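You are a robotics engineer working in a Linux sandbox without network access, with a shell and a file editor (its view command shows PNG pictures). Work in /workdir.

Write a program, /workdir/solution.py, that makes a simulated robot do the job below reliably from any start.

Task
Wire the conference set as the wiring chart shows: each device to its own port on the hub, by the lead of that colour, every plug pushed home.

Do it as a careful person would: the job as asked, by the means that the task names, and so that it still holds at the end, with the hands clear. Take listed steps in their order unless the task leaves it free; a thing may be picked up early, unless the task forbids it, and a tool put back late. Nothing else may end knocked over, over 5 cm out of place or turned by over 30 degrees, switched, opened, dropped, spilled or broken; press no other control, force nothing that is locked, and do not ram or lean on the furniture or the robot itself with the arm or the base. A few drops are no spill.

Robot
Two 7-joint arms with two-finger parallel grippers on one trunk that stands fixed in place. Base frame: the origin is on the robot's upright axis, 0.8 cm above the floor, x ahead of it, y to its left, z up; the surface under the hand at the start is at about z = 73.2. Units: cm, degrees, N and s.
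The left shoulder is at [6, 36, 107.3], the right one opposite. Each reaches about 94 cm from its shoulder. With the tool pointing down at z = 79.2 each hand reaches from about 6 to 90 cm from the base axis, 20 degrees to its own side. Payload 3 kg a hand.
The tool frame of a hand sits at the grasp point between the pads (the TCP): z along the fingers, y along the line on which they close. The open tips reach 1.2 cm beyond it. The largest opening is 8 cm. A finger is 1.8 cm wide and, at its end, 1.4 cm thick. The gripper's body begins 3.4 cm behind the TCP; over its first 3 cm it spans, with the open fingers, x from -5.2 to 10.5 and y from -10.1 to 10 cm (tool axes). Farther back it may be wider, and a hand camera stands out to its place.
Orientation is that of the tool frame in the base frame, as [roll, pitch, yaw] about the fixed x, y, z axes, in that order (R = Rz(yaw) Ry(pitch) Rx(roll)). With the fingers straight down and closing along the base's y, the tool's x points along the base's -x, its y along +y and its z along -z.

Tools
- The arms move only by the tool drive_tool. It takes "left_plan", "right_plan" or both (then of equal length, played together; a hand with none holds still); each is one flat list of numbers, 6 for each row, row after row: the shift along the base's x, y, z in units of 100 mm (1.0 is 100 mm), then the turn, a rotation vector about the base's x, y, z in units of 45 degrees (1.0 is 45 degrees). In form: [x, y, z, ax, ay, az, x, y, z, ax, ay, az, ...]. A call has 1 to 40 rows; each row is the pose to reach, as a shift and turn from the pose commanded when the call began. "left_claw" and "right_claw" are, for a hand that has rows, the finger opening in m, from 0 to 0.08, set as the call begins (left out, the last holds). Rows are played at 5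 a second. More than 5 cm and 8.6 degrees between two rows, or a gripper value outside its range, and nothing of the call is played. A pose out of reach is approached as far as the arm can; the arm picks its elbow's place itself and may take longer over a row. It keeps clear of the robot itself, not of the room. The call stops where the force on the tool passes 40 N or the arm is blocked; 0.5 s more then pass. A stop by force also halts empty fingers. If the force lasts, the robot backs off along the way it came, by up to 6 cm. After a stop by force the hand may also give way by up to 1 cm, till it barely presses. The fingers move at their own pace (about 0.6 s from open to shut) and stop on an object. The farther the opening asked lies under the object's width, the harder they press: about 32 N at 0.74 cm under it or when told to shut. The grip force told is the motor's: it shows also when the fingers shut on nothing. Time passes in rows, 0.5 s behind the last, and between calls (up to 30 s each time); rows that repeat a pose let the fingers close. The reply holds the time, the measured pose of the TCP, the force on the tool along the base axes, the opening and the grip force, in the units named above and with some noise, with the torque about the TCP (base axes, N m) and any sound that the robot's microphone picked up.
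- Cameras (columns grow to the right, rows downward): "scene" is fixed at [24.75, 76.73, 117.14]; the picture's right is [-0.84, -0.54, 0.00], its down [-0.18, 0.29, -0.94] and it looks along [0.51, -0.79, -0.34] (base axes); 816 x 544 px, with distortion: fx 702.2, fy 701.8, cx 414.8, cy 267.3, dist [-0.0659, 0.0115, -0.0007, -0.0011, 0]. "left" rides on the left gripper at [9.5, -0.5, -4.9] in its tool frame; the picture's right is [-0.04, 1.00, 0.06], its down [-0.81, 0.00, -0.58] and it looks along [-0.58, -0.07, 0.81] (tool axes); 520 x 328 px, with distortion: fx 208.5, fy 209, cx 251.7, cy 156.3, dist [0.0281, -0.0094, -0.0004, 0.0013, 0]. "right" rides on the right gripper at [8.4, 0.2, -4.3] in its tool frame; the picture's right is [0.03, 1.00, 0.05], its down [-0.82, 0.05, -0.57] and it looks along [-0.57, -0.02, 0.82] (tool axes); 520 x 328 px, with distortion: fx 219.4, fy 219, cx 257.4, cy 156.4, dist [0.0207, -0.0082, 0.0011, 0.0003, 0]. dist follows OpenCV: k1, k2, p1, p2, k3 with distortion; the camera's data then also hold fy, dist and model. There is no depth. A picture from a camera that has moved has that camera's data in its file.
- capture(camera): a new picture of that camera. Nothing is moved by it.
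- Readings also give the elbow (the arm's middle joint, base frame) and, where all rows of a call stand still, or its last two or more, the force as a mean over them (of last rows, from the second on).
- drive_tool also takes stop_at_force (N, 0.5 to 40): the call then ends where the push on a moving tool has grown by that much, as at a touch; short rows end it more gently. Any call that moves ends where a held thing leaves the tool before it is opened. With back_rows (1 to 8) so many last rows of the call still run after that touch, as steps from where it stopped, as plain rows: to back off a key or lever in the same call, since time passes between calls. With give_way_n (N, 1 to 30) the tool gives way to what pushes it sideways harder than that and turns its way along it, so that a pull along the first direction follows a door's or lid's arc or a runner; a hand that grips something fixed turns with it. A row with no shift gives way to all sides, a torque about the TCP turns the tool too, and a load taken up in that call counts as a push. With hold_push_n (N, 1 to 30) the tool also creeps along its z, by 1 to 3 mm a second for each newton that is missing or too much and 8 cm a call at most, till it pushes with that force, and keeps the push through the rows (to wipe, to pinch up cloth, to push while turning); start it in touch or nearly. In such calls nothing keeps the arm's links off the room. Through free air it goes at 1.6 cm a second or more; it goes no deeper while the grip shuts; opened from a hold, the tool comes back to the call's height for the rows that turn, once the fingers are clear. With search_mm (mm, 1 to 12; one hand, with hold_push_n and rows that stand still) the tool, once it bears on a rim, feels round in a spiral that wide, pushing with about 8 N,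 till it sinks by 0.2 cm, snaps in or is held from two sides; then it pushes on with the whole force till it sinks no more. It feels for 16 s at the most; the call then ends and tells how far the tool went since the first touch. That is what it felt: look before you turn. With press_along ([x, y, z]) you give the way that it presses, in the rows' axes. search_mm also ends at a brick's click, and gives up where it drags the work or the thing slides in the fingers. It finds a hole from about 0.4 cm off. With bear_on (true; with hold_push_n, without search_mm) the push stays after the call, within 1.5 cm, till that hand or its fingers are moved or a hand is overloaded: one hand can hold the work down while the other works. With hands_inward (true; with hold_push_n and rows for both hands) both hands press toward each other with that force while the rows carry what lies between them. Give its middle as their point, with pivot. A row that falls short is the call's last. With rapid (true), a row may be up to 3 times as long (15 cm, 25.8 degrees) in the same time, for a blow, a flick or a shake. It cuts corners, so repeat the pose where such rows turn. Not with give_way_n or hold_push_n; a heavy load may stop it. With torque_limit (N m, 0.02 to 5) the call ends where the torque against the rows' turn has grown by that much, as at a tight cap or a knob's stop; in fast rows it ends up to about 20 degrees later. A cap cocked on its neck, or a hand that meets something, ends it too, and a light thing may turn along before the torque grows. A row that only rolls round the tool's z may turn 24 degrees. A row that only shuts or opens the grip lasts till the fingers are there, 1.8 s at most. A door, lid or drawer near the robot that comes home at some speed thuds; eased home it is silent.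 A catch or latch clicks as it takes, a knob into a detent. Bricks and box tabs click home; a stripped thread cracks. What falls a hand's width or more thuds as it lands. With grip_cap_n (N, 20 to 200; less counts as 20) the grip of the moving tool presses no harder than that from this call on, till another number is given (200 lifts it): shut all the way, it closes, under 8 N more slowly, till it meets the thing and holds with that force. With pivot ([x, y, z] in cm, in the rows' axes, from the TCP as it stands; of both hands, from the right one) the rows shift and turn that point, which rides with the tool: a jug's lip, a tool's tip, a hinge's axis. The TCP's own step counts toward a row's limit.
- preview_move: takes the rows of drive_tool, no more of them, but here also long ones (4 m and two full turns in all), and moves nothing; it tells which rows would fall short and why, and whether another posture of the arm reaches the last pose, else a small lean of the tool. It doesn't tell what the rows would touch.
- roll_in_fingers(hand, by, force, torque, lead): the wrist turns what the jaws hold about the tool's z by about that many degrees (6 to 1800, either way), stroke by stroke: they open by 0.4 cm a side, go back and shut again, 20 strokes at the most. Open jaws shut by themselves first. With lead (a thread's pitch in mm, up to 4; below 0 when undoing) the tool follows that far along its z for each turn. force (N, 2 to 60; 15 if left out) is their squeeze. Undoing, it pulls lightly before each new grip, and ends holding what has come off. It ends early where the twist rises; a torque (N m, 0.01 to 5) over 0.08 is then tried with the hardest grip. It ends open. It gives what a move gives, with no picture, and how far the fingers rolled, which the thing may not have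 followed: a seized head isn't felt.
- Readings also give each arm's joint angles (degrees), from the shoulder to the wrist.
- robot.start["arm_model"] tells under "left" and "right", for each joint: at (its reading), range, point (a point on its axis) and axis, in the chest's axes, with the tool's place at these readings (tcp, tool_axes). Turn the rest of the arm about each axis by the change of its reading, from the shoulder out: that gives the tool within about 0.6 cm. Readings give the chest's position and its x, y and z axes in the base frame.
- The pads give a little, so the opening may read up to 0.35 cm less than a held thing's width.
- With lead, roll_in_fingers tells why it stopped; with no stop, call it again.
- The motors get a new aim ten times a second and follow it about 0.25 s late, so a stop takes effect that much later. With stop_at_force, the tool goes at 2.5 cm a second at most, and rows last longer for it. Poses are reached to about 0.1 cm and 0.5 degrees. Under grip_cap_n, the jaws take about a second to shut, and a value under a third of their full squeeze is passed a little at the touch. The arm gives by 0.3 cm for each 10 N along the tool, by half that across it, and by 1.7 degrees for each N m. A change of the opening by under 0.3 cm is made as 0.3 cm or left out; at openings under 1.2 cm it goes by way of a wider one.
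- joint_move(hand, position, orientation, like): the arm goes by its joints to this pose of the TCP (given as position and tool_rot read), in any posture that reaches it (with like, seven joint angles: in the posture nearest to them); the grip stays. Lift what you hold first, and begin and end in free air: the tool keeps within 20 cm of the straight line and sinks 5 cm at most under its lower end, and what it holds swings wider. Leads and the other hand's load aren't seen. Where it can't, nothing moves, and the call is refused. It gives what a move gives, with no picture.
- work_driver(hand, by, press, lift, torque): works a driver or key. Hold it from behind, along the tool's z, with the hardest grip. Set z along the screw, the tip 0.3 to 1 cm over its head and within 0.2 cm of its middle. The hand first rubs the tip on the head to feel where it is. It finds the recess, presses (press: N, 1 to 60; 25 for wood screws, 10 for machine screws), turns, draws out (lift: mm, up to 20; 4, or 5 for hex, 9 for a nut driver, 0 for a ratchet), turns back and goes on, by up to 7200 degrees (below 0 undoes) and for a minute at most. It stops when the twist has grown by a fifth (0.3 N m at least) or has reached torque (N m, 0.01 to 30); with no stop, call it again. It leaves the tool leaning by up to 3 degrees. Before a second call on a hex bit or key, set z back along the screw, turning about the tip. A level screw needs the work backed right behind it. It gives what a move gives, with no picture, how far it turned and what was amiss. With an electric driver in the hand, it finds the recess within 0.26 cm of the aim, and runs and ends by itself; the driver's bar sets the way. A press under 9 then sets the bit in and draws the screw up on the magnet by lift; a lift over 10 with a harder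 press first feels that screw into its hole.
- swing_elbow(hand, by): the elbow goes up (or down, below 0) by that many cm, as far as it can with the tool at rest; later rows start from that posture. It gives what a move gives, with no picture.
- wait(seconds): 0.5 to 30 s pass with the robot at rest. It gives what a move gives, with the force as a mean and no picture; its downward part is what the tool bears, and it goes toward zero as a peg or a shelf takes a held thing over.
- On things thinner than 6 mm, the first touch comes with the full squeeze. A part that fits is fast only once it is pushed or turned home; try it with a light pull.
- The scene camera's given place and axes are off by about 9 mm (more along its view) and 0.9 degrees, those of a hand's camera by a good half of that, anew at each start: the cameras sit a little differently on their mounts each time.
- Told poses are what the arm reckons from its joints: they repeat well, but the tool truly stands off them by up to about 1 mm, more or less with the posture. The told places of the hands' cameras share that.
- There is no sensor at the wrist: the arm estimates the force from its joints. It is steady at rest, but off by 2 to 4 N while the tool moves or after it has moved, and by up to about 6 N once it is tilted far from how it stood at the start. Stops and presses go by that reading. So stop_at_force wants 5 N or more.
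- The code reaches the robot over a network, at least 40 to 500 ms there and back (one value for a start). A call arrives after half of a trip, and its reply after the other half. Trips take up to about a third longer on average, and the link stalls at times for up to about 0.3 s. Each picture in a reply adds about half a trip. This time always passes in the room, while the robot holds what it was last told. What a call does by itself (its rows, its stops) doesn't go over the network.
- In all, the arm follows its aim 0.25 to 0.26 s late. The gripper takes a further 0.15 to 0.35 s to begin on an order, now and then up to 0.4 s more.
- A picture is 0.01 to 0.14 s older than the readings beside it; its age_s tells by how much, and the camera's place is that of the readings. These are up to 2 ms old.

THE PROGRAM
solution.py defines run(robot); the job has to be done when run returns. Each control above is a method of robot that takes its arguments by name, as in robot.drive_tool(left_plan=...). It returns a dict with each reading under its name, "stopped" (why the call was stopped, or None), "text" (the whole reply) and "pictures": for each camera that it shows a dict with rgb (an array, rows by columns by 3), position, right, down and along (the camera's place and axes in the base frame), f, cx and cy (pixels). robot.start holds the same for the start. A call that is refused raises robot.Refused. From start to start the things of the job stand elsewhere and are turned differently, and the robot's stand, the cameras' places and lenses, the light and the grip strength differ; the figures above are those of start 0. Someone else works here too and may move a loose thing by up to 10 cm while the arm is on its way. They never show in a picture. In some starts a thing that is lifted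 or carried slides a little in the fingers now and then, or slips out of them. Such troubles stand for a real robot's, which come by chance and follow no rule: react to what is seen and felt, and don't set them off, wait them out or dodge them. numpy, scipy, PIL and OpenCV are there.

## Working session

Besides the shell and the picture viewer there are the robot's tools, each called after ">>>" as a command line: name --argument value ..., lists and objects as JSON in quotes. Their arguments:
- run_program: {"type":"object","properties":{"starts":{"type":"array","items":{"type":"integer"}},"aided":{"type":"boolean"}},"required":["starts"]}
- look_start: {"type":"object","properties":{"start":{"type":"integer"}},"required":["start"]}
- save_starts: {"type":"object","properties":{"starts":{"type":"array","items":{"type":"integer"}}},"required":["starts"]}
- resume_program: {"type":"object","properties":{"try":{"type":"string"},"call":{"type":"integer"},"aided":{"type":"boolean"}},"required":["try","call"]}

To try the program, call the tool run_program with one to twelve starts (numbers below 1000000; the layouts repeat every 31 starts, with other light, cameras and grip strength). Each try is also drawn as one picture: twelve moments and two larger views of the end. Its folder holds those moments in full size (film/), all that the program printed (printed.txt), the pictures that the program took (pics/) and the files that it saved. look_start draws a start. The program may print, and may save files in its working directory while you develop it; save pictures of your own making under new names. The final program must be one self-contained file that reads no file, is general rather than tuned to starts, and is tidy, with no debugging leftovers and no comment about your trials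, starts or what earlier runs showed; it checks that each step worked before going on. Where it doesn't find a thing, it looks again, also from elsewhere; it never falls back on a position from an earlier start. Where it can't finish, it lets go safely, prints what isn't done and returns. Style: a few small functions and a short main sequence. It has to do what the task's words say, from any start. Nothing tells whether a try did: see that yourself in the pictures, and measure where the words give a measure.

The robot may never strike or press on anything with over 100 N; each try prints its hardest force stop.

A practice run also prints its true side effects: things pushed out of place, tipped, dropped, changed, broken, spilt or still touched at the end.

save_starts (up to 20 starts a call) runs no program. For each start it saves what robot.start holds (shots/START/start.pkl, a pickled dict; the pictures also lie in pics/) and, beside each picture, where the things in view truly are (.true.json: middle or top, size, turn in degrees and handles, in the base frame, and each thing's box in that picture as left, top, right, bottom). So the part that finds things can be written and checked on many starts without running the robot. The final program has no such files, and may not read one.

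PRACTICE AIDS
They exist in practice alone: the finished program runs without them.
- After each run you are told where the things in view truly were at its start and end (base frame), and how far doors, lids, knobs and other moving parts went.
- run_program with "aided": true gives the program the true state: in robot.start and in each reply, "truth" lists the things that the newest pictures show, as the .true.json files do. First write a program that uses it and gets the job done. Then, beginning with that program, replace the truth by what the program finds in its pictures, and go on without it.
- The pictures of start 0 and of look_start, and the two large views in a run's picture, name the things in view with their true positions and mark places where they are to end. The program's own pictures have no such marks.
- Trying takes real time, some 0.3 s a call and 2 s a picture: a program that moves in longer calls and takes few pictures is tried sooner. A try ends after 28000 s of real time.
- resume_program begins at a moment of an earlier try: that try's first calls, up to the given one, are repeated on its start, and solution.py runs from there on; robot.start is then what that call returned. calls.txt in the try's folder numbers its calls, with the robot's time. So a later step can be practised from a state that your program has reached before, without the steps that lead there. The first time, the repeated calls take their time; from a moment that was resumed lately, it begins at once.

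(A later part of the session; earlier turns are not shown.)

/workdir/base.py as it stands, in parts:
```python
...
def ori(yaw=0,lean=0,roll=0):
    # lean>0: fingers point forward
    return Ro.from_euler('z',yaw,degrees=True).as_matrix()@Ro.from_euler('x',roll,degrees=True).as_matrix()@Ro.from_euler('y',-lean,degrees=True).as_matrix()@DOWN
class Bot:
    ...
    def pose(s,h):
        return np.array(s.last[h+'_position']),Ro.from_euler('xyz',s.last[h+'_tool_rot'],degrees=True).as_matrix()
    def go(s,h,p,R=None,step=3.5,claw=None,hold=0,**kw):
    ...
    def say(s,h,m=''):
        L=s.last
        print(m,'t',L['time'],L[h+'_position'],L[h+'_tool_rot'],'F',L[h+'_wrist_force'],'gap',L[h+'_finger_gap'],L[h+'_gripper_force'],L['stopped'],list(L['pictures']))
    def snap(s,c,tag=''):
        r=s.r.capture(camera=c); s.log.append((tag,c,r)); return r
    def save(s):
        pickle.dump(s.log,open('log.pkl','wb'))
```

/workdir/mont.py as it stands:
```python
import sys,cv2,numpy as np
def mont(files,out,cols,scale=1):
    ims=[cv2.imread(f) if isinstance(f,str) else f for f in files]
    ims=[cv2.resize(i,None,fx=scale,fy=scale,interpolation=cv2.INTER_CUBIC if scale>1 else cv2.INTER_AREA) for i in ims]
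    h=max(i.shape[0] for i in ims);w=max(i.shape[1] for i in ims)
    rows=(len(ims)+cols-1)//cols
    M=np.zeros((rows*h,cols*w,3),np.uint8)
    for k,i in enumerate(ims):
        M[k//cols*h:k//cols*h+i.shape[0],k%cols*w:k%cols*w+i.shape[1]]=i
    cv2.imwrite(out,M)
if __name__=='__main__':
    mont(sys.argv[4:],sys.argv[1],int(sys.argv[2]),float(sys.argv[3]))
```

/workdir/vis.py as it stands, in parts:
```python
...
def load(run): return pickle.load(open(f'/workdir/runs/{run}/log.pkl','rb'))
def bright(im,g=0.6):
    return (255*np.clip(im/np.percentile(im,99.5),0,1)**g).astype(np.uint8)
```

View /workdir/tmp/a.png

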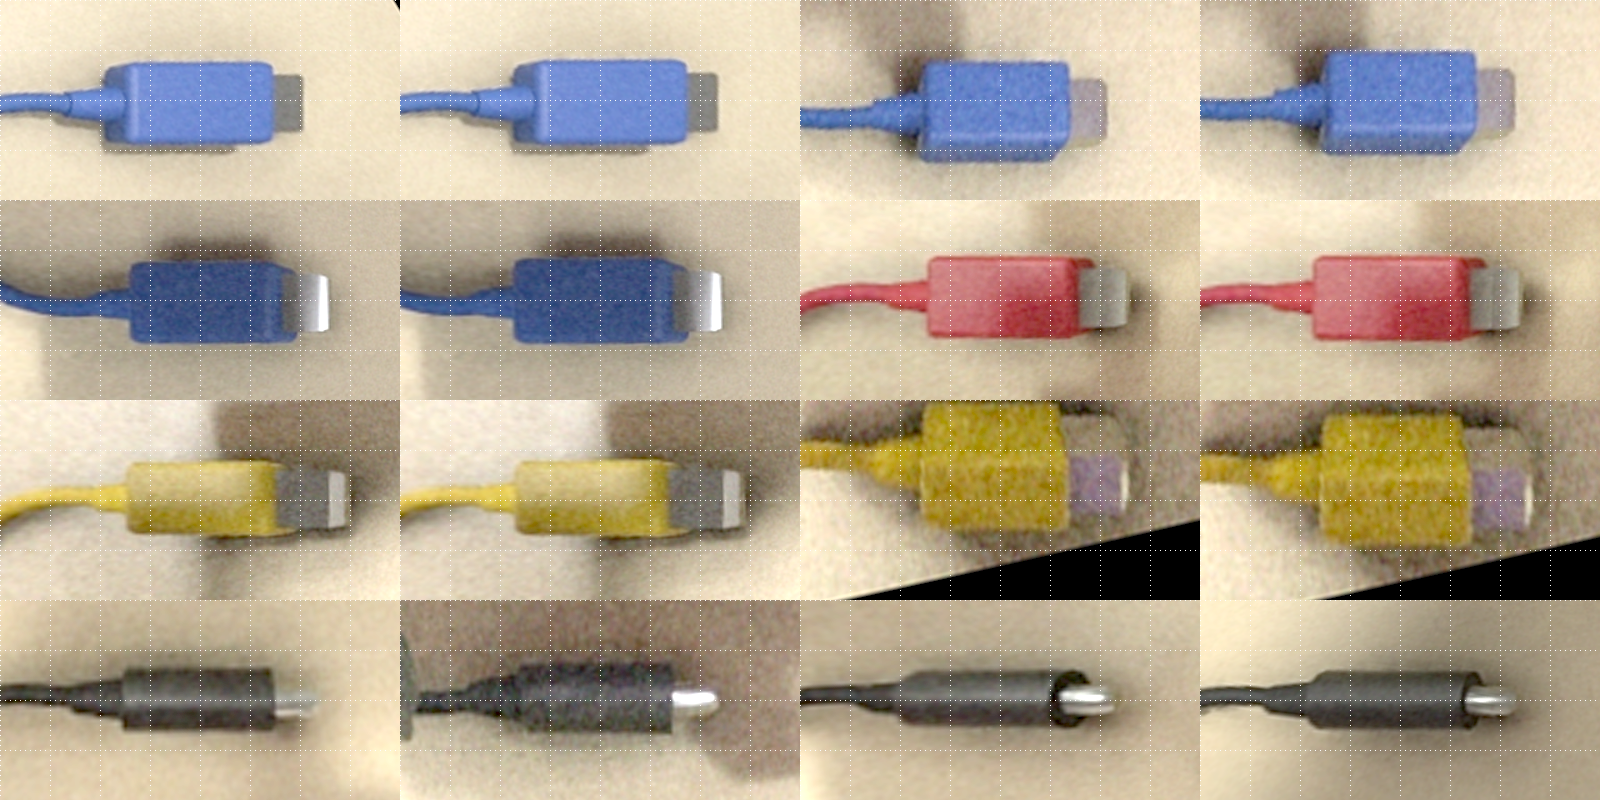

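```bash
cd /workdir; cat > ex3.py <<'E'
def tr(r,names):
    for t in r.get('truth',[]):
        if any(n in t['name'] for n in names): print('   T',t['name'],t['centre'],t.get('yaw'),t.get('tilt'))
def dirv(a): return np.array([np.cos(np.radians(a)),np.sin(np.radians(a)),0])
UP=np.array([0,0,1.]); TZ=73.2
TIP={'blue':.9,'red':.9,'yellow':1.3,'black':1.0}
BOX={'hub':([84,0.9],-11),'speaker':([82.4,-19.5],-8),'camera':([79.3,-33.6],-23),'network':([88.6,19.1],-6),'power':([89.5,34.6],-8)}
def upd(r):
    for t in r['truth']:
        for k in BOX:
            if k in t['name']: BOX[k]=(t['centre'][:2],t['yaw']+90)
def plug(b,h,col,side,box,u):
    r=b.snap('scene'); upd(r)
    P=[t for t in r['truth'] if t['name']==col+' plug']; t=max(P,key=lambda t:side*t['centre'][1]-100*(t['centre'][2]>76)); print('PICK',t)
    yaw=(t['yaw']+90+180)%360-180; d=dirv(yaw); c=np.array(t['centre'])+d*(1-TIP[col])/2
    g=c-0.2*d; g[2]=TZ+1.47; dz=g[2]-c[2]
    b.go(h,g+UP*14,ori(yaw,12),claw=3.2)
    b.go(h,g+UP*3,ori(yaw,12),hold=1); b.snap(h,'above')
    b.go(h,g,ori(yaw,12),step=.6,hold=1); b.snap(h,'at')
    b.go(h,g,claw=0,hold=4); tr(b.snap(h,'grip'),[col+' plug'])
    b.go(h,g+UP*6,hold=1);  tr(b.snap(h,'lift'),[col+' plug'])
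    bc,by=BOX[box]; n=dirv(by); port=np.r_[bc,TZ+3.38]-5.5*n+u*dirv(by+90)
    home=port-1.7*n+UP*dz
    b.go(h,home-6*n+UP*3,ori(by,12),hold=1,step=2); b.snap(h,'pre')
    b.go(h,home-3*n,ori(by,12),hold=1,step=1); tr(b.snap(h,'pre'),[col+' plug']); tr(b.snap('scene'),[col+' plug',box]); print('port',port,'home',home)
    for k in np.arange(-TIP[col]-.3,1.0,.15):
        b.last=b.r.drive_tool(**{h+'_plan':list(np.r_[n*.015,0,0,0])*3}) if k>-TIP[col]-.25 else b.go(h,home+k*n,step=.5,hold=1)
        p=b.pose(h)[0]-home; F=np.array(b.last[h+'_wrist_force'])
        print('  k %.2f'%k,np.array([p@n,p@dirv(by+90),p[2]]),F,b.last[h+'_tool_rot'],[l for l in b.last['text'].split('\n') if not l.startswith(('left_','right_','chest','time','right j','left j'))])
        if F@n<-27: break
    tr(b.snap('scene'),[col+' plug',box]); b.snap(h,'in')
    b.last=b.r.drive_tool(**{h+'_plan':list(np.r_[-n*.03,0,0,0])*3}); b.say(h)
    b.go(h,b.pose(h)[0],claw=2.8,hold=3); b.snap(h,'open')
    b.go(h,b.pose(h)[0]+UP*4-n*1,step=1);b.snap(h,'after')
    b.go(h,b.pose(h)[0]+UP*10-n*10)
    tr(b.snap('scene'),[col+' plug',box])
def run(robot):
    b=Bot(robot)
    b.go('left',[40,25,115],ori(0,0))
    plug(b,'right','blue',1,'hub',-2.7)
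    plug(b,'right','blue',-1,'speaker',0)
    b.go('right',[45,-35,100],ori(0,0))
    plug(b,'left','black',1,'power',0)
    b.go('left',[40,25,115],ori(0,0))
    plug(b,'left','black',-1,'hub',8.1)
    b.go('left',[40,25,115],ori(0,0)); b.snap('scene')
    b.save()
E
cat base.py ex3.py > solution.py
```

```text
(no output)
```

>>> run_program --starts '[0]' --aided true

```text
start 0: the program ran to its end; ended at 238 s after 163 calls; force stops 0; side effects: none; picture: runs/005_start0/film.png
truly, at the start (base frame, cm): yellow lead middle [71.4, -23.1, 73.4]; yellow plug middle [71.8, -5.3, 73.8], turned -8.0 degrees; yellow plug middle [66.9, -40.2, 73.8], turned 172.0 degrees; black lead middle [70.2, 13.5, 73.4]; black plug middle [68.8, 31.1, 73.8], turned -2.0 degrees; black plug middle [67.4, -3.9, 73.8], turned 178.0 degrees; red lead middle [80.1, 24.3, 73.4]; red plug middle [81.0, 41.9, 73.7], turned -8.0 degrees; red plug middle [76.0, 7.3, 73.7], turned 172.0 degrees; blue lead middle [58.3, -14.2, 73.4]; blue plug middle [60.1, 3.3, 73.7], turned -13.0 degrees; blue plug middle [52.4, -30.8, 73.7], turned 167.0 degrees; network box middle [88.6, 19.1, 76.3], turned -96.0 degrees; conference hub middle [84.0, 0.9, 76.5], turned -101.0 degrees; power unit middle [89.5, 34.6, 76.3], turned -98.0 degrees; camera stand middle [79.3, -33.6, 80.4], turned -113.0 degrees
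truly, at the end (base frame, cm): yellow lead middle [71.4, -23.1, 73.4]; yellow plug middle [71.8, -5.3, 73.8], turned -8.0 degrees; yellow plug middle [66.9, -40.2, 73.8], turned 172.0 degrees; black lead middle [73.9, 24.1, 74.9]; black plug middle [82.9, 35.6, 76.5], turned -98.0 degrees; black plug middle [79.6, 10.3, 76.5], turned -101.0 degrees; red lead middle [80.1, 24.3, 73.4]; red plug middle [81.0, 41.9, 73.7], turned -8.0 degrees; red plug middle [76.0, 7.3, 73.7], turned 172.0 degrees; blue lead middle [67.5, -7.8, 74.9]; blue plug middle [77.3, 0.0, 76.6], turned -104.0 degrees; blue plug middle [75.7, -18.3, 76.6], turned -98.0 degrees; camera stand middle [79.3, -33.6, 80.4], turned -113.0 degrees
32.1 None []
go [75.73 10.8  77.45] t 197.8 [75.72, 10.81, 77.37] [180.0, 12.1, 168.7] F [-0.4, -0.7, -0.2] gap 1.07 32.0 None []
   T black plug [82.9, 35.6, 76.5] -98.0 91
   T black plug [76.0, 10.8, 76.5] -101.0 90
   T black plug [82.9, 35.6, 76.5] -98.0 91
   T black plug [76.0, 10.8, 76.6] -101.0 90
   T conference hub [84.2, 0.9, 76.5] -101.0 0
port [80.35  9.9  76.58] home [78.68 10.23 77.45]
go [77.4  10.47 77.45] t 200.8 [77.36, 10.56, 77.48] [180.0, 12.1, 168.7] F [-0.8, -1.0, -2.1] gap 1.07 31.9 None []
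  k -1.30 [-1.36  0.08  0.03] [-0.8 -1.  -2.1] [180.0, 12.1, 168.7] []
  k -1.15 [-1.16  0.05  0.04] [-0.1  0.4 -2. ] [180.0, 12.1, 168.7] []
  k -1.00 [-1.02  0.    0.07] [-1.7  0.8 -1.4] [180.0, 12.1, 168.6] []
  k -0.85 [-0.97  0.    0.01] [-4.8  1.2 -0.7] [180.0, 12.0, 168.6] []
  k -0.70 [-0.83 -0.08 -0.04] [-7.4  0.8 -1. ] [-180.0, 11.9, 168.6] []
  k -0.55 [-0.8  -0.09 -0.04] [-9.1 -0.6 -0.9] [-179.9, 11.7, 168.5] []
  k -0.40 [-0.7  -0.1  -0.05] [-10.3   1.6  -1.1] [-180.0, 11.7, 168.6] []
  k -0.25 [-0.62 -0.08 -0.05] [-14.    1.2   0.5] [-180.0, 11.6, 168.5] []
  k -0.10 [-0.47 -0.07 -0.06] [-14.3   0.6   1. ] [-180.0, 11.6, 168.6] []
  k 0.05 [-0.36 -0.01 -0.07] [-13.8   2.   -0.5] [180.0, 11.6, 168.7] []
  k 0.20 [-0.27  0.   -0.12] [-13.2   2.2   0.5] [180.0, 11.6, 168.7] []
  k 0.35 [-0.01  0.1  -0.12] [-13.2   4.4  -1.5] [-180.0, 11.5, 168.8] []
  k 0.50 [ 0.08  0.09 -0.13] [-15.2   5.6   0.6] [179.9, 11.6, 168.8] []
  k 0.65 [ 0.53  0.19 -0.1 ] [-4.4  5.5 -3.2] [179.9, 11.7, 168.8] []
  k 0.80 [ 0.54  0.18 -0.1 ] [-8.8  6.4 -0.6] [179.9, 11.7, 168.8] []
  k 0.95 [ 0.69  0.22 -0.09] [-9.5  6.3 -0.3] [179.9, 11.7, 168.8] []
   T black plug [82.9, 35.6, 76.5] -98.0 91
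   T black plug [79.6, 10.3, 76.5] -101.0 91
   T conference hub [84.8, 0.8, 76.5] -104.0 0
 t 226.3 [79.4, 10.31, 77.35] [179.9, 11.8, 168.8] F [-1.5, 3.9, -2.4] gap 1.06 31.5 None []
go [79.4  10.31 77.35] t 228.4 [79.39, 10.09, 77.51] [179.9, 11.9, 168.8] F [0.0, 1.4, -2.0] gap 2.75 0.1 None []
go [78.41 10.28 81.51] t 231.0 [78.34, 10.26, 81.48] [179.9, 11.9, 168.8] F [0.4, 0.4, -0.9] gap 2.75 0.0 None []
go [68.52 12.17 91.48] t 233.7 [68.51, 12.23, 91.41] [179.9, 11.9, 168.8] F [0.9, -0.1, -2.6] gap 2.75 0.0 None []
   T black plug [82.9, 35.6, 76.5] -98.0 91
   T black plug [79.6, 10.3, 76.5] -101.0 91
   T conference hub [84.8, 0.8, 76.5] -104.0 0
go [ 40.  25. 115.] t 237.5 [39.97, 24.98, 115.05] [-179.9, 0.3, -179.9] F [1.0, -0.5, -1.4] gap 2.75 0.0 None []
```

```bash
cd /workdir; grep -v -E '^go' runs/005_start0/printed.txt | head -85 | cut -c1-150; P=runs/005_start0/pics; python3 mont.py tmp/a.png 3 0.8 $(ls $P/*scene.png | sed -n '3p;5p;9p;12p;13p;18p'); python3 - <<'E'
from vis import *
from mont import mont
L=load('005_start0')
ims=[bright(r['pictures'][c]['rgb'],.8)[::-1,::-1,::-1][:200,100:420] for t,c,r in L if c!='scene']
mont(ims[:9]+ims[18:27],'tmp/b.png',6)
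E
```

```text
PICK {'name': 'blue plug', 'centre': [60.1, 3.3, 73.7], 'size': [1.7, 1.1, 4.9], 'yaw': -13.0, 'tilt': 90, 'foot_top_z': [73.2, 74.3]}
   T blue plug [60.1, 3.3, 73.7] -13.0 90
   T blue plug [52.4, -30.8, 73.7] 167.0 90
   T blue plug [60.1, 3.3, 79.7] -13.0 90
   T blue plug [52.4, -30.8, 73.7] 167.0 90
   T blue plug [73.7, 0.1, 76.6] -100.0 90
   T blue plug [53.3, -27.2, 73.7] 177.0 90
   T blue plug [73.7, 0.1, 76.6] -100.0 90
   T blue plug [53.3, -27.2, 73.7] 177.0 90
   T conference hub [84.0, 0.9, 76.5] -101.0 0
port [78.09 -0.7  76.58] home [76.42 -0.38 77.55]
  k -1.20 [-1.17  0.01  0.  ] [-2.4 -0.5 -3.2] [179.9, 12.0, 169.2] []
  k -1.05 [-1.02  0.    0.  ] [-2.2  1.2 -1.8] [179.9, 12.0, 169.2] []
  k -0.90 [-0.89  0.03 -0.01] [-2.   1.1 -0.4] [179.9, 12.0, 169.2] []
  k -0.75 [-0.79  0.02  0.  ] [-3.2  0.2 -0.4] [179.9, 12.0, 169.2] []
  k -0.60 [-0.69  0.02  0.  ] [-7.8  0.4  0.9] [-180.0, 11.9, 169.2] []
  k -0.45 [-0.6   0.01  0.  ] [-6.8  0.5  0.9] [-180.0, 11.9, 169.1] []
  k -0.30 [-0.56  0.01  0.01] [-10.5   1.4   1.8] [180.0, 11.8, 169.1] []
  k -0.15 [-0.44  0.    0.02] [-12.3   1.6   1. ] [180.0, 11.8, 169.1] []
  k -0.00 [-0.22  0.01  0.02] [-10.9   1.9   0. ] [180.0, 11.8, 169.1] []
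  k 0.15 [-0.09 -0.    0.01] [-10.8   0.6   0.5] [180.0, 11.8, 169.1] ['heard: snap']
  k 0.30 [-0.05  0.01  0.01] [-15.4   0.3   0.7] [-179.9, 11.7, 169.0] []
  k 0.45 [-0.04  0.02  0.01] [-21.3  -0.6   2. ] [-179.9, 11.6, 169.0] []
  k 0.60 [ 0.04  0.03 -0.04] [-25.1  -1.1   3.7] [-179.8, 11.6, 169.1] []
  k 0.75 [ 0.12 -0.   -0.02] [-26.1  -1.6   4. ] [-179.8, 11.4, 169.2] []
  k 0.90 [ 0.21  0.02 -0.06] [-26.1  -0.8   6.3] [-179.8, 11.3, 169.2] []
   T blue plug [76.8, -0.4, 76.6] -101.0 90
   T blue plug [53.7, -26.1, 73.7] 170.0 90
   T conference hub [84.2, 0.9, 76.5] -101.0 0
 t 49.2 [76.63, -0.41, 77.49] [-179.9, 11.5, 169.2] F [-16.7, 0.6, 4.1] gap 1.62 32.2 None []
   T blue plug [76.8, -0.4, 76.6] -101.0 90
   T blue plug [53.7, -26.1, 73.7] 170.0 90
   T conference hub [84.2, 0.9, 76.5] -101.0 0
PICK {'name': 'blue plug', 'centre': [53.7, -26.1, 73.7], 'size': [1.7, 1.1, 4.9], 'yaw': 170.0, 'tilt': 90, 'foot_top_z': [73.2, 74.3]}
   T blue plug [76.8, -0.4, 76.6] -101.0 90
   T blue plug [53.7, -26.1, 73.8] 170.0 90
   T blue plug [76.8, -0.4, 76.6] -101.0 90
   T blue plug [53.8, -26.1, 79.7] 170.0 90
   T blue plug [76.8, -0.4, 76.6] -101.0 90
   T blue plug [72.4, -18.1, 76.6] -98.0 92
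   T blue plug [76.8, -0.4, 76.6] -101.0 90
   T blue plug [72.4, -18.1, 76.6] -98.0 92
   T speakerphone [82.4, -19.5, 76.2] -98.0 0
port [ 76.95 -18.73  76.58] home [ 75.27 -18.5   77.55]
  k -1.20 [-1.22  0.02  0.  ] [-1.7  1.3 -1.6] [-179.9, 11.9, 172.1] []
  k -1.05 [-1.    0.02 -0.02] [-1.4  0.7 -1.7] [-179.9, 11.9, 172.1] []
  k -0.90 [-0.86  0.04 -0.06] [-1.7  0.8 -1.8] [-179.9, 11.8, 172.1] []
  k -0.75 [-0.79  0.03 -0.06] [-4.6 -0.4 -0.8] [-179.9, 11.8, 172.1] []
  k -0.60 [-0.73  0.06 -0.07] [-7.  -0.6 -0.4] [-179.9, 11.7, 172.1] []
  k -0.45 [-0.64  0.06 -0.06] [-9.2  0.1  0.8] [-179.9, 11.7, 172.1] []
  k -0.30 [-0.55  0.08 -0.05] [-12.4   1.2   2.1] [-179.9, 11.6, 172.1] []
  k -0.15 [-0.5   0.06 -0.05] [-13.    1.2   2.1] [-179.8, 11.6, 172.1] []
  k -0.00 [-0.34  0.14 -0.05] [-12.7   3.2   2.7] [-179.9, 11.5, 172.1] []
  k 0.15 [-0.34  0.14 -0.04] [-15.2   3.1   3.1] [-179.9, 11.5, 172.1] []
  k 0.30 [-0.05  0.21 -0.03] [-14.2   4.6   1.9] [-179.9, 11.5, 172.2] []
  k 0.45 [ 0.12  0.2  -0.03] [-13.1   3.6  -0.2] [-180.0, 11.5, 172.2] ['heard: snap']
  k 0.60 [ 0.12  0.2  -0.02] [-18.8   3.6   1.4] [-179.9, 11.3, 172.1] []
  k 0.75 [ 0.13  0.21 -0.02] [-22.7   3.7   2.7] [-179.9, 11.2, 172.1] []
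  k 0.90 [ 0.25  0.33 -0.07] [-23.4   5.3   3. ] [-179.8, 11.0, 172.1] []
   T blue plug [76.8, -0.4, 76.6] -101.0 90
   T blue plug [75.7, -18.3, 76.6] -98.0 90
   T speakerphone [82.6, -19.4, 76.2] -99.0 0
 t 105.3 [75.56, -18.21, 77.48] [-179.8, 11.2, 172.0] F [-15.0, 4.8, 1.0] gap 1.62 32.6 None []
   T blue plug [76.8, -0.4, 76.6] -101.0 90
   T blue plug [75.7, -18.3, 76.6] -98.0 90
   T speakerphone [82.6, -19.4, 76.2] -99.0 0
PICK {'name': 'black plug', 'centre': [68.8, 31.1, 73.8], 'size': [1.2, 1.2, 5.0], 'yaw': -2.0, 'tilt': 90, 'foot_top_z': [73.2, 74.4]}
   T black plug [68.8, 31.1, 73.8] -2.0 90
   T black plug [67.4, -3.9, 73.8] 178.0 90
   T black plug [68.8, 31.0, 79.9] -2.0 90
   T black plug [67.5, -3.9, 73.8] 178.0 90
   T black plug [79.5, 36.1, 76.5] -98.0 90
   T black plug [67.3, 6.1, 73.8] -165.0 90
   T black plug [79.5, 36.1, 76.5] -98.0 90
   T black plug [67.3, 6.1, 73.8] -165.0 90
   T power unit [89.5, 34.6, 76.3] -98.0 0
port [84.05 35.37 76.58] home [82.37 35.6  77.45]
  k -1.30 [-1.25  0.02  0.06] [ 1.  -0.3 -2. ] [179.9, 11.8, 171.6] []
  k -1.15 [-1.12  0.01  0.01] [ 0.   0.  -1.4] [179.9, 11.8, 171.6] []
  k -1.00 [-0.98  0.    0.  ] [ 0.8  0.2 -1.6] [179.9, 11.8, 171.6] []
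  k -0.85 [-0.83 -0.03  0.  ] [-0.1  0.6 -1.9] [179.9, 11.8, 171.6] []
  k -0.70 [-0.7   0.   -0.01] [-2.4  0.7 -1.5] [179.9, 11.7, 171.7] []
  k -0.55 [-0.64 -0.01 -0.03] [-5.2  0.1 -0.4] [179.9, 11.7, 171.7] []
  k -0.40 [-0.42 -0.07  0.03] [-5.  -0.7  0.1] [179.9, 11.8, 171.6] []
  k -0.25 [-0.36 -0.07  0.04] [-8.2  0.1  0.6] [179.9, 11.7, 171.6] []
```

View /workdir/tmp/a.png

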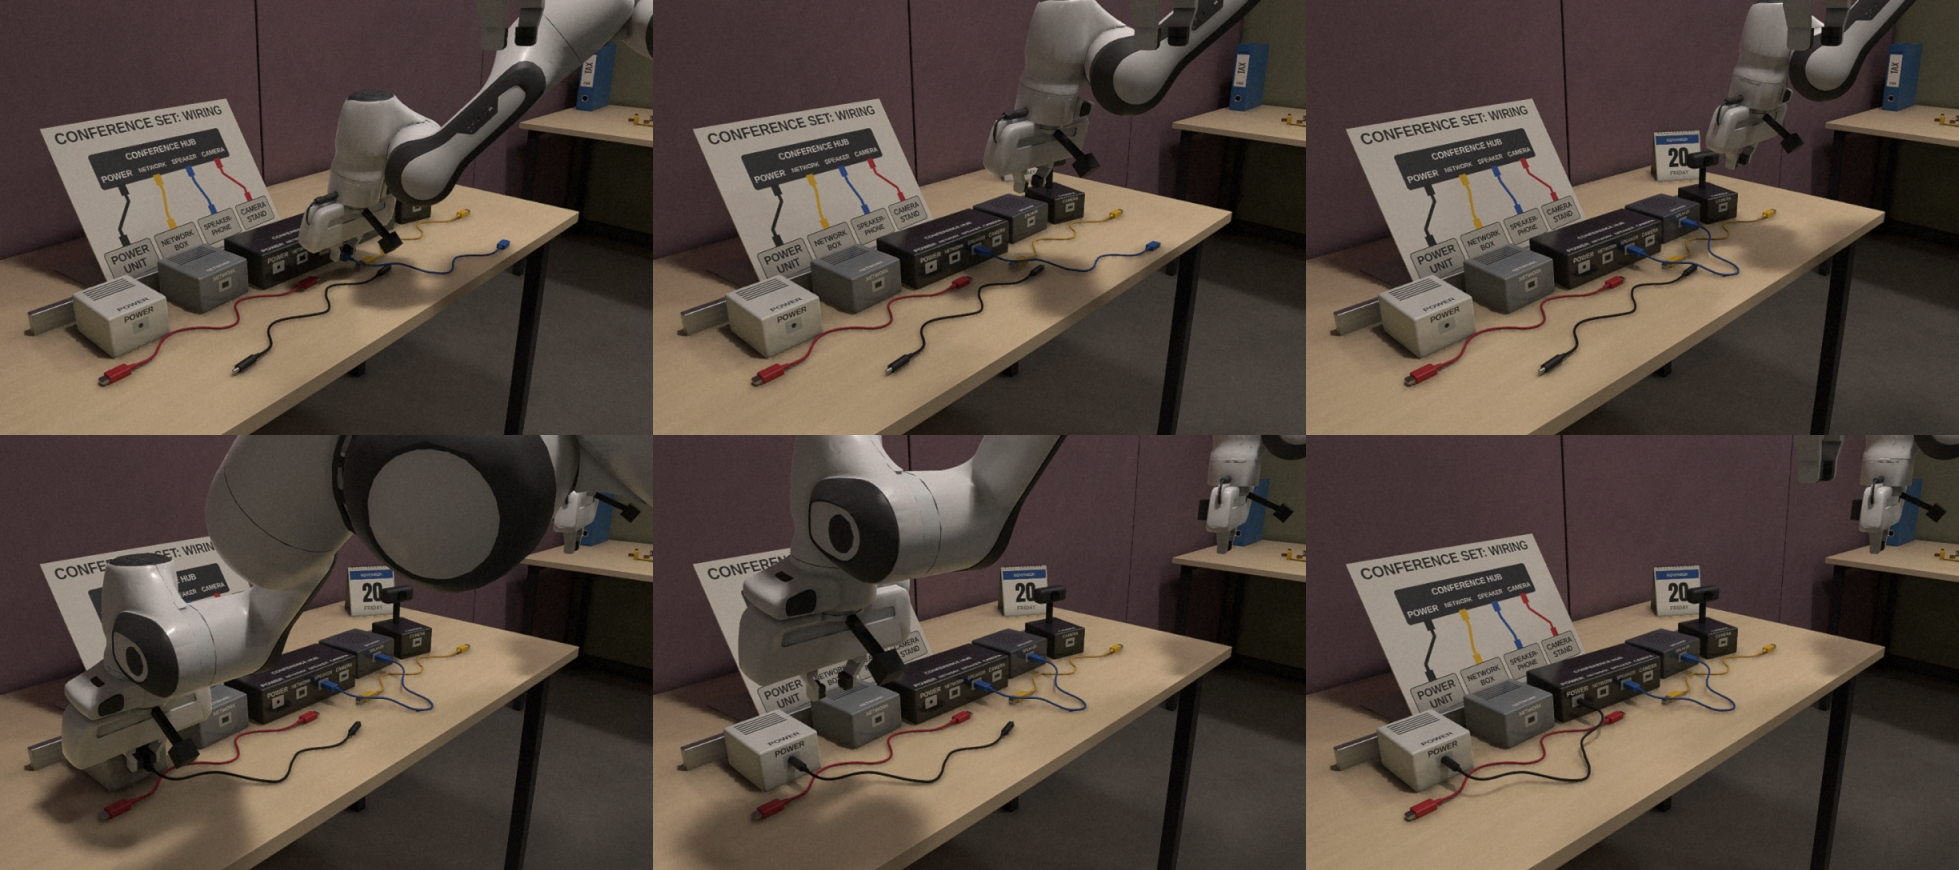

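View /workdir/tmp/b.png

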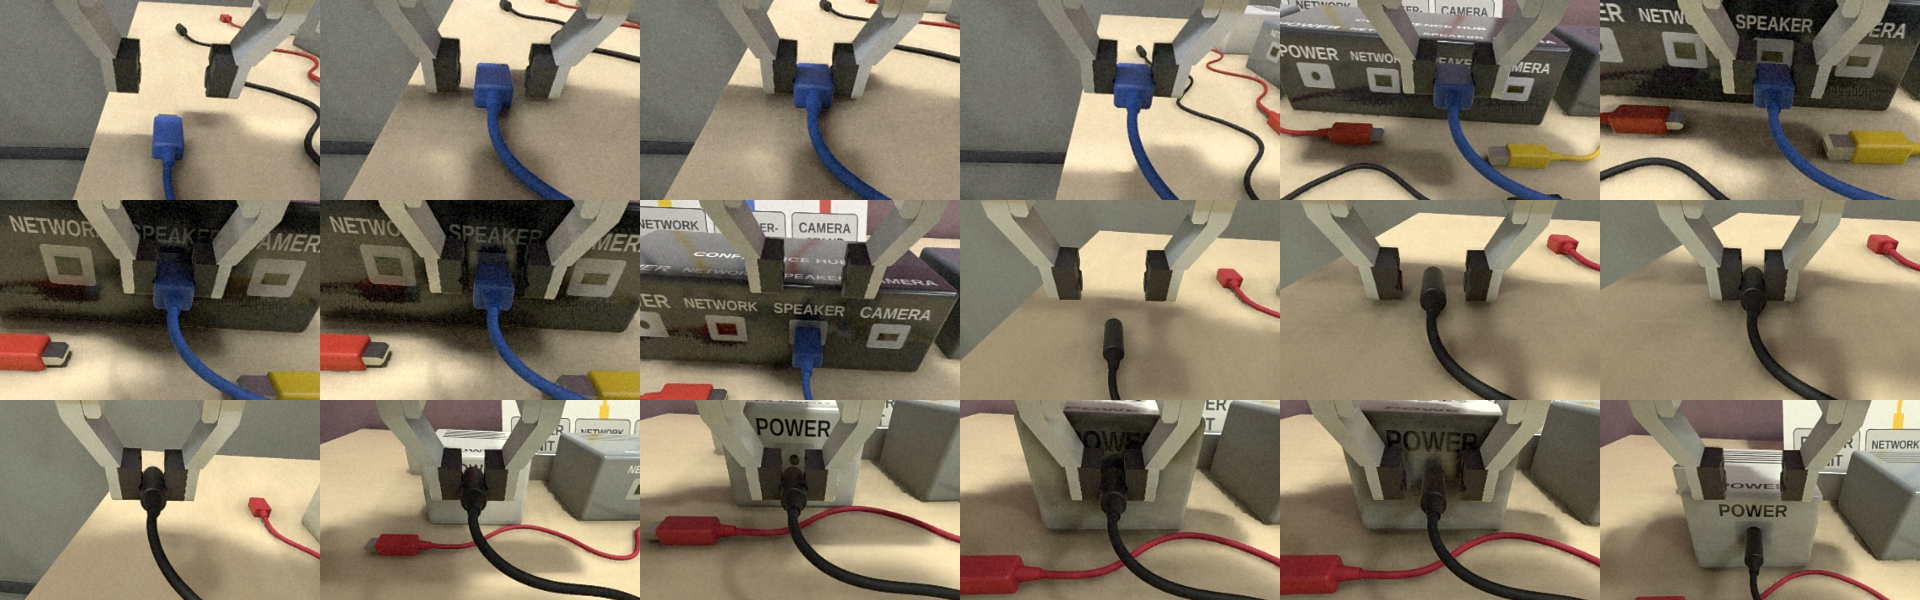

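```bash
cd /workdir; grep -c snap runs/005_start0/printed.txt; python3 - <<'E'
s=open('ex3.py').read()
s=s[:s.index("    for k in np.arange(-TIP")]+'''    l=dirv(by+90)
    for dy,dz2,pit,yw in tests:
        R=ori(by+yw,12+pit); tip0=(1.7+TIP[col])*n-UP*dz; tip=R@ori(by,12).T@tip0
        st=port+dy*l+dz2*UP-0.4*n-tip
        b.go(h,st,R,step=.4,hold=1)
        p0,R0=b.pose(h); e=p0+R0@R.T@tip-port
        b.go(h,p0+n*1.3,step=.06,stop_at_force=9)
        p,R1=b.pose(h); e1=p+R1@R.T@tip-port
        print('  test',col,dy,dz2,pit,yw,'start',np.array([e@n,e@l,e[2]]),'end',np.array([e1@n,e1@l,e1[2]]),b.last[h+'_wrist_force'],(b.last['stopped'] or '')[:18],b.last.get('heard'))
        b.go(h,p-n*.9,step=.2)
    b.go(h,home-8*n,ori(by,12));b.go(h,home-12*n-UP*2.8,ori(by,12),step=1); b.go(h,b.pose(h)[0],claw=3.5,hold=2); b.go(h,b.pose(h)[0]+UP*15)
def run(robot):
    global tests
    b=Bot(robot)
    b.go('left',[40,25,115],ori(0,0))
    tests=[(0,0,0,0),(.1,0,0,0),(.2,0,0,0),(-.2,0,0,0),(.3,0,0,0),(0,.1,0,0),(0,-.1,0,0),(0,.2,0,0),(0,-.2,0,0),(0,.3,0,0),(0,-.3,0,0),(0,0,6,0),(0,0,-6,0),(0,0,12,0),(0,0,0,-5),(0,0,0,0)]
    plug(b,'right','blue',-1,'camera',0)
    b.go('right',[45,-35,100],ori(0,0))
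    plug(b,'left','black',1,'power',0)
    b.go('left',[40,25,115],ori(0,0)); b.snap('scene')
    b.save()
'''
open('ex4.py','w').write(s)
E
cat base.py ex4.py | sed 's/^        s.say(h,.go.*$//' > solution.py
```

```text
3
```

>>> run_program --starts '[0]' --aided true

```text
start 0: the program ran to its end; ended at 319 s after 138 calls; force stops 0; side effects: none; picture: runs/006_start0/film.png
truly, at the start (base frame, cm): yellow lead middle [71.4, -23.1, 73.4]; yellow plug middle [71.8, -5.3, 73.8], turned -8.0 degrees; yellow plug middle [66.9, -40.2, 73.8], turned 172.0 degrees; black lead middle [70.2, 13.5, 73.4]; black plug middle [68.8, 31.1, 73.8], turned -2.0 degrees; black plug middle [67.4, -3.9, 73.8], turned 178.0 degrees; red lead middle [80.1, 24.3, 73.4]; red plug middle [81.0, 41.9, 73.7], turned -8.0 degrees; red plug middle [76.0, 7.3, 73.7], turned 172.0 degrees; blue lead middle [58.3, -14.2, 73.4]; blue plug middle [60.1, 3.3, 73.7], turned -13.0 degrees; blue plug middle [52.4, -30.8, 73.7], turned 167.0 degrees; network box middle [88.6, 19.1, 76.3], turned -96.0 degrees; conference hub middle [84.0, 0.9, 76.5], turned -101.0 degrees; power unit middle [89.5, 34.6, 76.3], turned -98.0 degrees; camera stand middle [79.3, -33.6, 80.4], turned -113.0 degrees
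truly, at the end (base frame, cm): yellow lead middle [71.4, -23.1, 73.4]; yellow plug middle [71.8, -5.3, 73.8], turned -8.0 degrees; yellow plug middle [66.9, -40.2, 73.8], turned 172.0 degrees; black lead middle [65.1, 23.1, 73.4]; black plug middle [70.7, 38.2, 73.8], turned -61.0 degrees; black plug middle [67.1, 6.4, 73.8], turned -158.0 degrees; red lead middle [80.1, 24.3, 73.4]; red plug middle [81.0, 41.9, 73.7], turned -8.0 degrees; red plug middle [76.0, 7.3, 73.7], turned 172.0 degrees; blue lead middle [56.6, -12.1, 73.4]; blue plug middle [60.1, 3.7, 73.7], turned -27.0 degrees; blue plug middle [62.1, -26.6, 73.7], turned -119.0 degrees; camera stand middle [79.3, -33.6, 80.4], turned -113.0 degrees
rt [-0.34 -0.03  0.04] end [ 0.27  0.01 -0.01] [-2.1, 0.7, -2.1] stopped in row 15  None
PICK {'name': 'black plug', 'centre': [68.8, 31.1, 73.8], 'size': [1.2, 1.2, 5.0], 'yaw': -2.0, 'tilt': 90, 'foot_top_z': [73.2, 74.4]}
   T black plug [68.8, 31.0, 73.8] -2.0 90
   T black plug [67.4, -3.9, 73.8] 178.0 90
   T black plug [68.8, 30.9, 79.8] -2.0 90
   T black plug [67.5, -3.9, 73.8] 178.0 90
   T black plug [79.4, 36.1, 76.5] -98.0 90
   T black plug [67.2, 6.0, 73.8] -165.0 90
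   T black plug [79.4, 36.1, 76.5] -98.0 90
   T black plug [67.2, 6.0, 73.8] -165.0 90
   T power unit [89.5, 34.6, 76.3] -98.0 0
port [84.05 35.37 76.58] home [82.37 35.6  77.45]
  test black 0 0 0 0 start [-0.4   0.02 -0.01] end [ 0.35 -0.03 -0.05] [-1.2, 0.5, -0.9] stopped in row 18  None
  test black 0.1 0 0 0 start [-0.32  0.07 -0.02] end [ 0.33  0.02 -0.01] [-1.3, 1.4, -1.1] stopped in row 17  None
  test black 0.2 0 0 0 start [-0.46  0.18 -0.02] end [ 0.3   0.06 -0.02] [0.3, 1.6, -1.6] stopped in row 17  None
  test black -0.2 0 0 0 start [-0.47 -0.18  0.01] end [ 0.66 -0.11  0.01] [0.5, 0.2, -2.3] stopped in row 22  None
  test black 0.3 0 0 0 start [-0.31  0.32  0.06] end [0.21 0.27 0.03] [0.9, 0.2, -2.9] stopped in row 16  None
  test black 0 0.1 0 0 start [-0.44 -0.04  0.12] end [ 0.63 -0.07  0.03] [-1.7, 1.6, -3.2] stopped in row 22  None
  test black 0 -0.1 0 0 start [-0.45  0.   -0.15] end [ 0.27 -0.01 -0.16] [-0.6, -0.1, -1.1] stopped in row 17  None
  test black 0 0.2 0 0 start [-0.5  -0.05  0.16] end [ 0.6  -0.07  0.02] [-0.1, 0.4, -3.7] stopped in row 22  None
  test black 0 -0.2 0 0 start [-0.49 -0.01 -0.23] end [ 0.24 -0.03 -0.24] [-0.6, -0.1, -1.3] stopped in row 17  None
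  test black 0 0.3 0 0 start [-0.44 -0.01  0.36] end [ 0.38 -0.01  0.14] [-1.1, 0.6, -3.3] stopped in row 20  None
  test black 0 -0.3 0 0 start [-0.4   0.02 -0.28] end [ 0.26  0.04 -0.36] [-0.2, 1.6, -1.6] stopped in row 16  None
  test black 0 0 6 0 start [-0.41  0.03 -0.01] end [ 0.41 -0.03 -0.  ] [-0.9, 1.1, -2.4] stopped in row 20  None
  test black 0 0 -6 0 start [-0.49 -0.03 -0.17] end [ 0.58 -0.02 -0.04] [-1.1, -0.2, -3.3] stopped in row 21  None
  test black 0 0 12 0 start [-0.41  0.01 -0.02] end [ 0.32  0.01 -0.04] [-0.6, 1.2, -1.1] stopped in row 18  None
  test black 0 0 0 -5 start [-0.44  0.05  0.01] end [ 0.45  0.   -0.  ] [-0.9, -0.8, -2.1] stopped in row 19  None
  test black 0 0 0 0 start [-0.43 -0.01 -0.07] end [ 0.47 -0.05 -0.05] [0.1, 0.2, -1.3] stopped in row 21  None
```

```bash
cd /workdir; grep 'test blue' runs/006_start0/printed.txt | cut -c1-110
```

```text
  test blue 0 0 0 0 start [-0.35 -0.11 -0.02] end [ 0.2  -0.   -0.05] [-1.4, 1.1, -1.2] stopped in row 16  Non
  test blue 0.1 0 0 0 start [-0.45  0.06 -0.07] end [ 0.23  0.06 -0.06] [-2.7, 2.1, -1.8] stopped in row 18  N
  test blue 0.2 0 0 0 start [-0.46  0.2  -0.02] end [ 0.02  0.15 -0.07] [-2.0, 0.5, 0.3] stopped in row 13  No
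  test blue -0.2 0 0 0 start [-0.43 -0.23  0.03] end [-0.02 -0.19 -0.03] [-2.8, -1.1, -0.5] stopped in row 14 
  test blue 0.3 0 0 0 start [-0.43  0.25  0.  ] end [-0.01  0.27 -0.08] [-3.1, 0.2, -0.6] stopped in row 13  N
  test blue 0 0.1 0 0 start [-0.44  0.01  0.17] end [0.28 0.05 0.12] [-1.8, 0.9, -0.5] stopped in row 17  None
  test blue 0 -0.1 0 0 start [-0.43 -0.09 -0.15] end [ 0.07 -0.04 -0.05] [-0.9, 1.9, 0.2] stopped in row 14  N
  test blue 0 0.2 0 0 start [-0.47 -0.07  0.22] end [0.33 0.01 0.08] [-2.0, 1.5, -0.8] stopped in row 18  None
  test blue 0 -0.2 0 0 start [-0.39  0.05 -0.26] end [ 0.    0.05 -0.3 ] [-1.4, -0.4, 0.3] stopped in row 13  
  test blue 0 0.3 0 0 start [-0.45 -0.03  0.34] end [ 0.31 -0.03  0.25] [-1.7, 1.2, -1.3] stopped in row 18  N
  test blue 0 -0.3 0 0 start [-0.42  0.05 -0.24] end [ 0.06  0.04 -0.26] [-3.1, -0.5, -1.0] stopped in row 14 
  test blue 0 0 6 0 start [-0.43  0.02 -0.02] end [ 0.02  0.08 -0.01] [-0.9, 1.5, -1.3] stopped in row 14  Non
  test blue 0 0 -6 0 start [-0.4  -0.02  0.07] end [0.14 0.04 0.1 ] [-3.5, 0.0, 0.6] stopped in row 16  None
  test blue 0 0 12 0 start [-0.37  0.06 -0.05] end [ 0.22  0.   -0.  ] [-1.2, 0.8, -2.8] stopped in row 17  No
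  test blue 0 0 0 -5 start [-0.43 -0.04 -0.03] end [ 0.3  -0.01  0.  ] [-1.7, 0.8, -2.4] stopped in row 18  No
  test blue 0 0 0 0 start [-0.34 -0.03  0.04] end [ 0.27  0.01 -0.01] [-2.1, 0.7, -2.1] stopped in row 15  Non
```

```bash
cd /workdir; cat > ex5.py <<'E'
def dirv(a): return np.array([np.cos(np.radians(a)),np.sin(np.radians(a)),0])
UP=np.array([0,0,1.])
def both(b,T,claw=None):
    D={}
    for h,(p,R) in T.items():
        p0,R0=b.pose(h); D[h]=np.r_[np.array(p)-p0,Ro.from_matrix(R@R0.T).as_rotvec(degrees=True)]
    n=int(max(max(np.ceil(np.linalg.norm(d[:3])/4),np.ceil(np.linalg.norm(d[3:])/8.4)) for d in D.values()))
    kw={h+'_plan':[float(v) for i in range(n+1) for v in d/[10,10,10,45,45,45]*min(1,(i+1)/n)] for h,d in D.items()}
    if claw is not None: kw.update({h+'_claw':claw/100 for h in D})
    b.last=b.r.drive_tool(**kw)
    for h in D:
        e=np.linalg.norm(b.pose(h)[0]-T[h][0])
        if e>.3 or b.last['stopped']: print('SHORT',h,T[h][0],e,b.last['stopped'])
def run(robot):
    b=Bot(robot); S={'left':1,'right':-1}; BOX={}; PL={}
    b.log.append(('start',None,robot.start))
    def upd(r):
        for t in r['truth']:
            if 'plug' in t['name']: PL[tuple(t['centre'])]=t
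            elif 'lead' not in t['name']: BOX[t['name']]=t
    def snap(h,tag):
        r=b.snap(h,tag); r['gap']=b.last[h+'_finger_gap']; upd(r)
    upd(robot.start)
    mid=(b.pose('left')[0][1]+b.pose('right')[0][1])/2
    for (x,y,z,yaw,lean,roll) in [(58,8,93,-35,5,0),(60,8,93,0,0,-25),(62,0,93,0,-22,0),(60,-8,93,0,0,25),(58,-8,93,35,5,0),(60,0,90,0,28,0),(56,0,85,0,5,0)]:
        both(b,{h:([x,mid+22*s+y,z],ori(yaw,lean,roll)) for h,s in S.items()})
        for h in S: snap(h,'cal')
    c=np.mean([t['centre'] for t in BOX.values()],0); print(list(BOX))
    if 'conference hub' in BOX:
        c=np.array(BOX['conference hub']['centre'])
    P=np.array([t['centre'] for t in BOX.values()]); yaw=-np.degrees(np.arctan(np.polyfit(P[:,1],P[:,0],1)[0]))
    tz=list(BOX.values())[0]['foot_top_z'][0]; c[2]=tz; n,l=dirv(yaw),dirv(yaw+90)
    for off in (-10,10):
        both(b,{h:(c-17*n+l*(22*s+off)+UP*17,ori(yaw,-20)) for h,s in S.items()})
        for h in S: snap(h,'top')
    both(b,{h:(c-25*n+l*22*s+UP*10,ori(yaw,-35)) for h,s in S.items()},claw=1.6)
    for h in S: snap(h,'fing')
    both(b,{h:(c-32*n+l*35*s+UP*20,ori(yaw,0)) for h,s in S.items()},claw=8)
    for h,us in (('left',(34,20,0)),('right',(-34,-20,0))):
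        for u in us:
            if u==0 and (c[1]>0)!=(h=='left'): continue
            for du,d,z in ((2,17,10),(-2,14,7.5)):
                both(b,{h:(c-d*n+l*(u+du)+UP*z,ori(yaw,12))}); snap(h,'face%d'%u)
        both(b,{h:(c-32*n+l*35*S[h]+UP*20,ori(yaw,0))})
    b.log.append(('truth',None,(BOX,list(PL.values()))))
    b.save()
E
cat base.py ex5.py > solution.py
```

```text
(no output)
```

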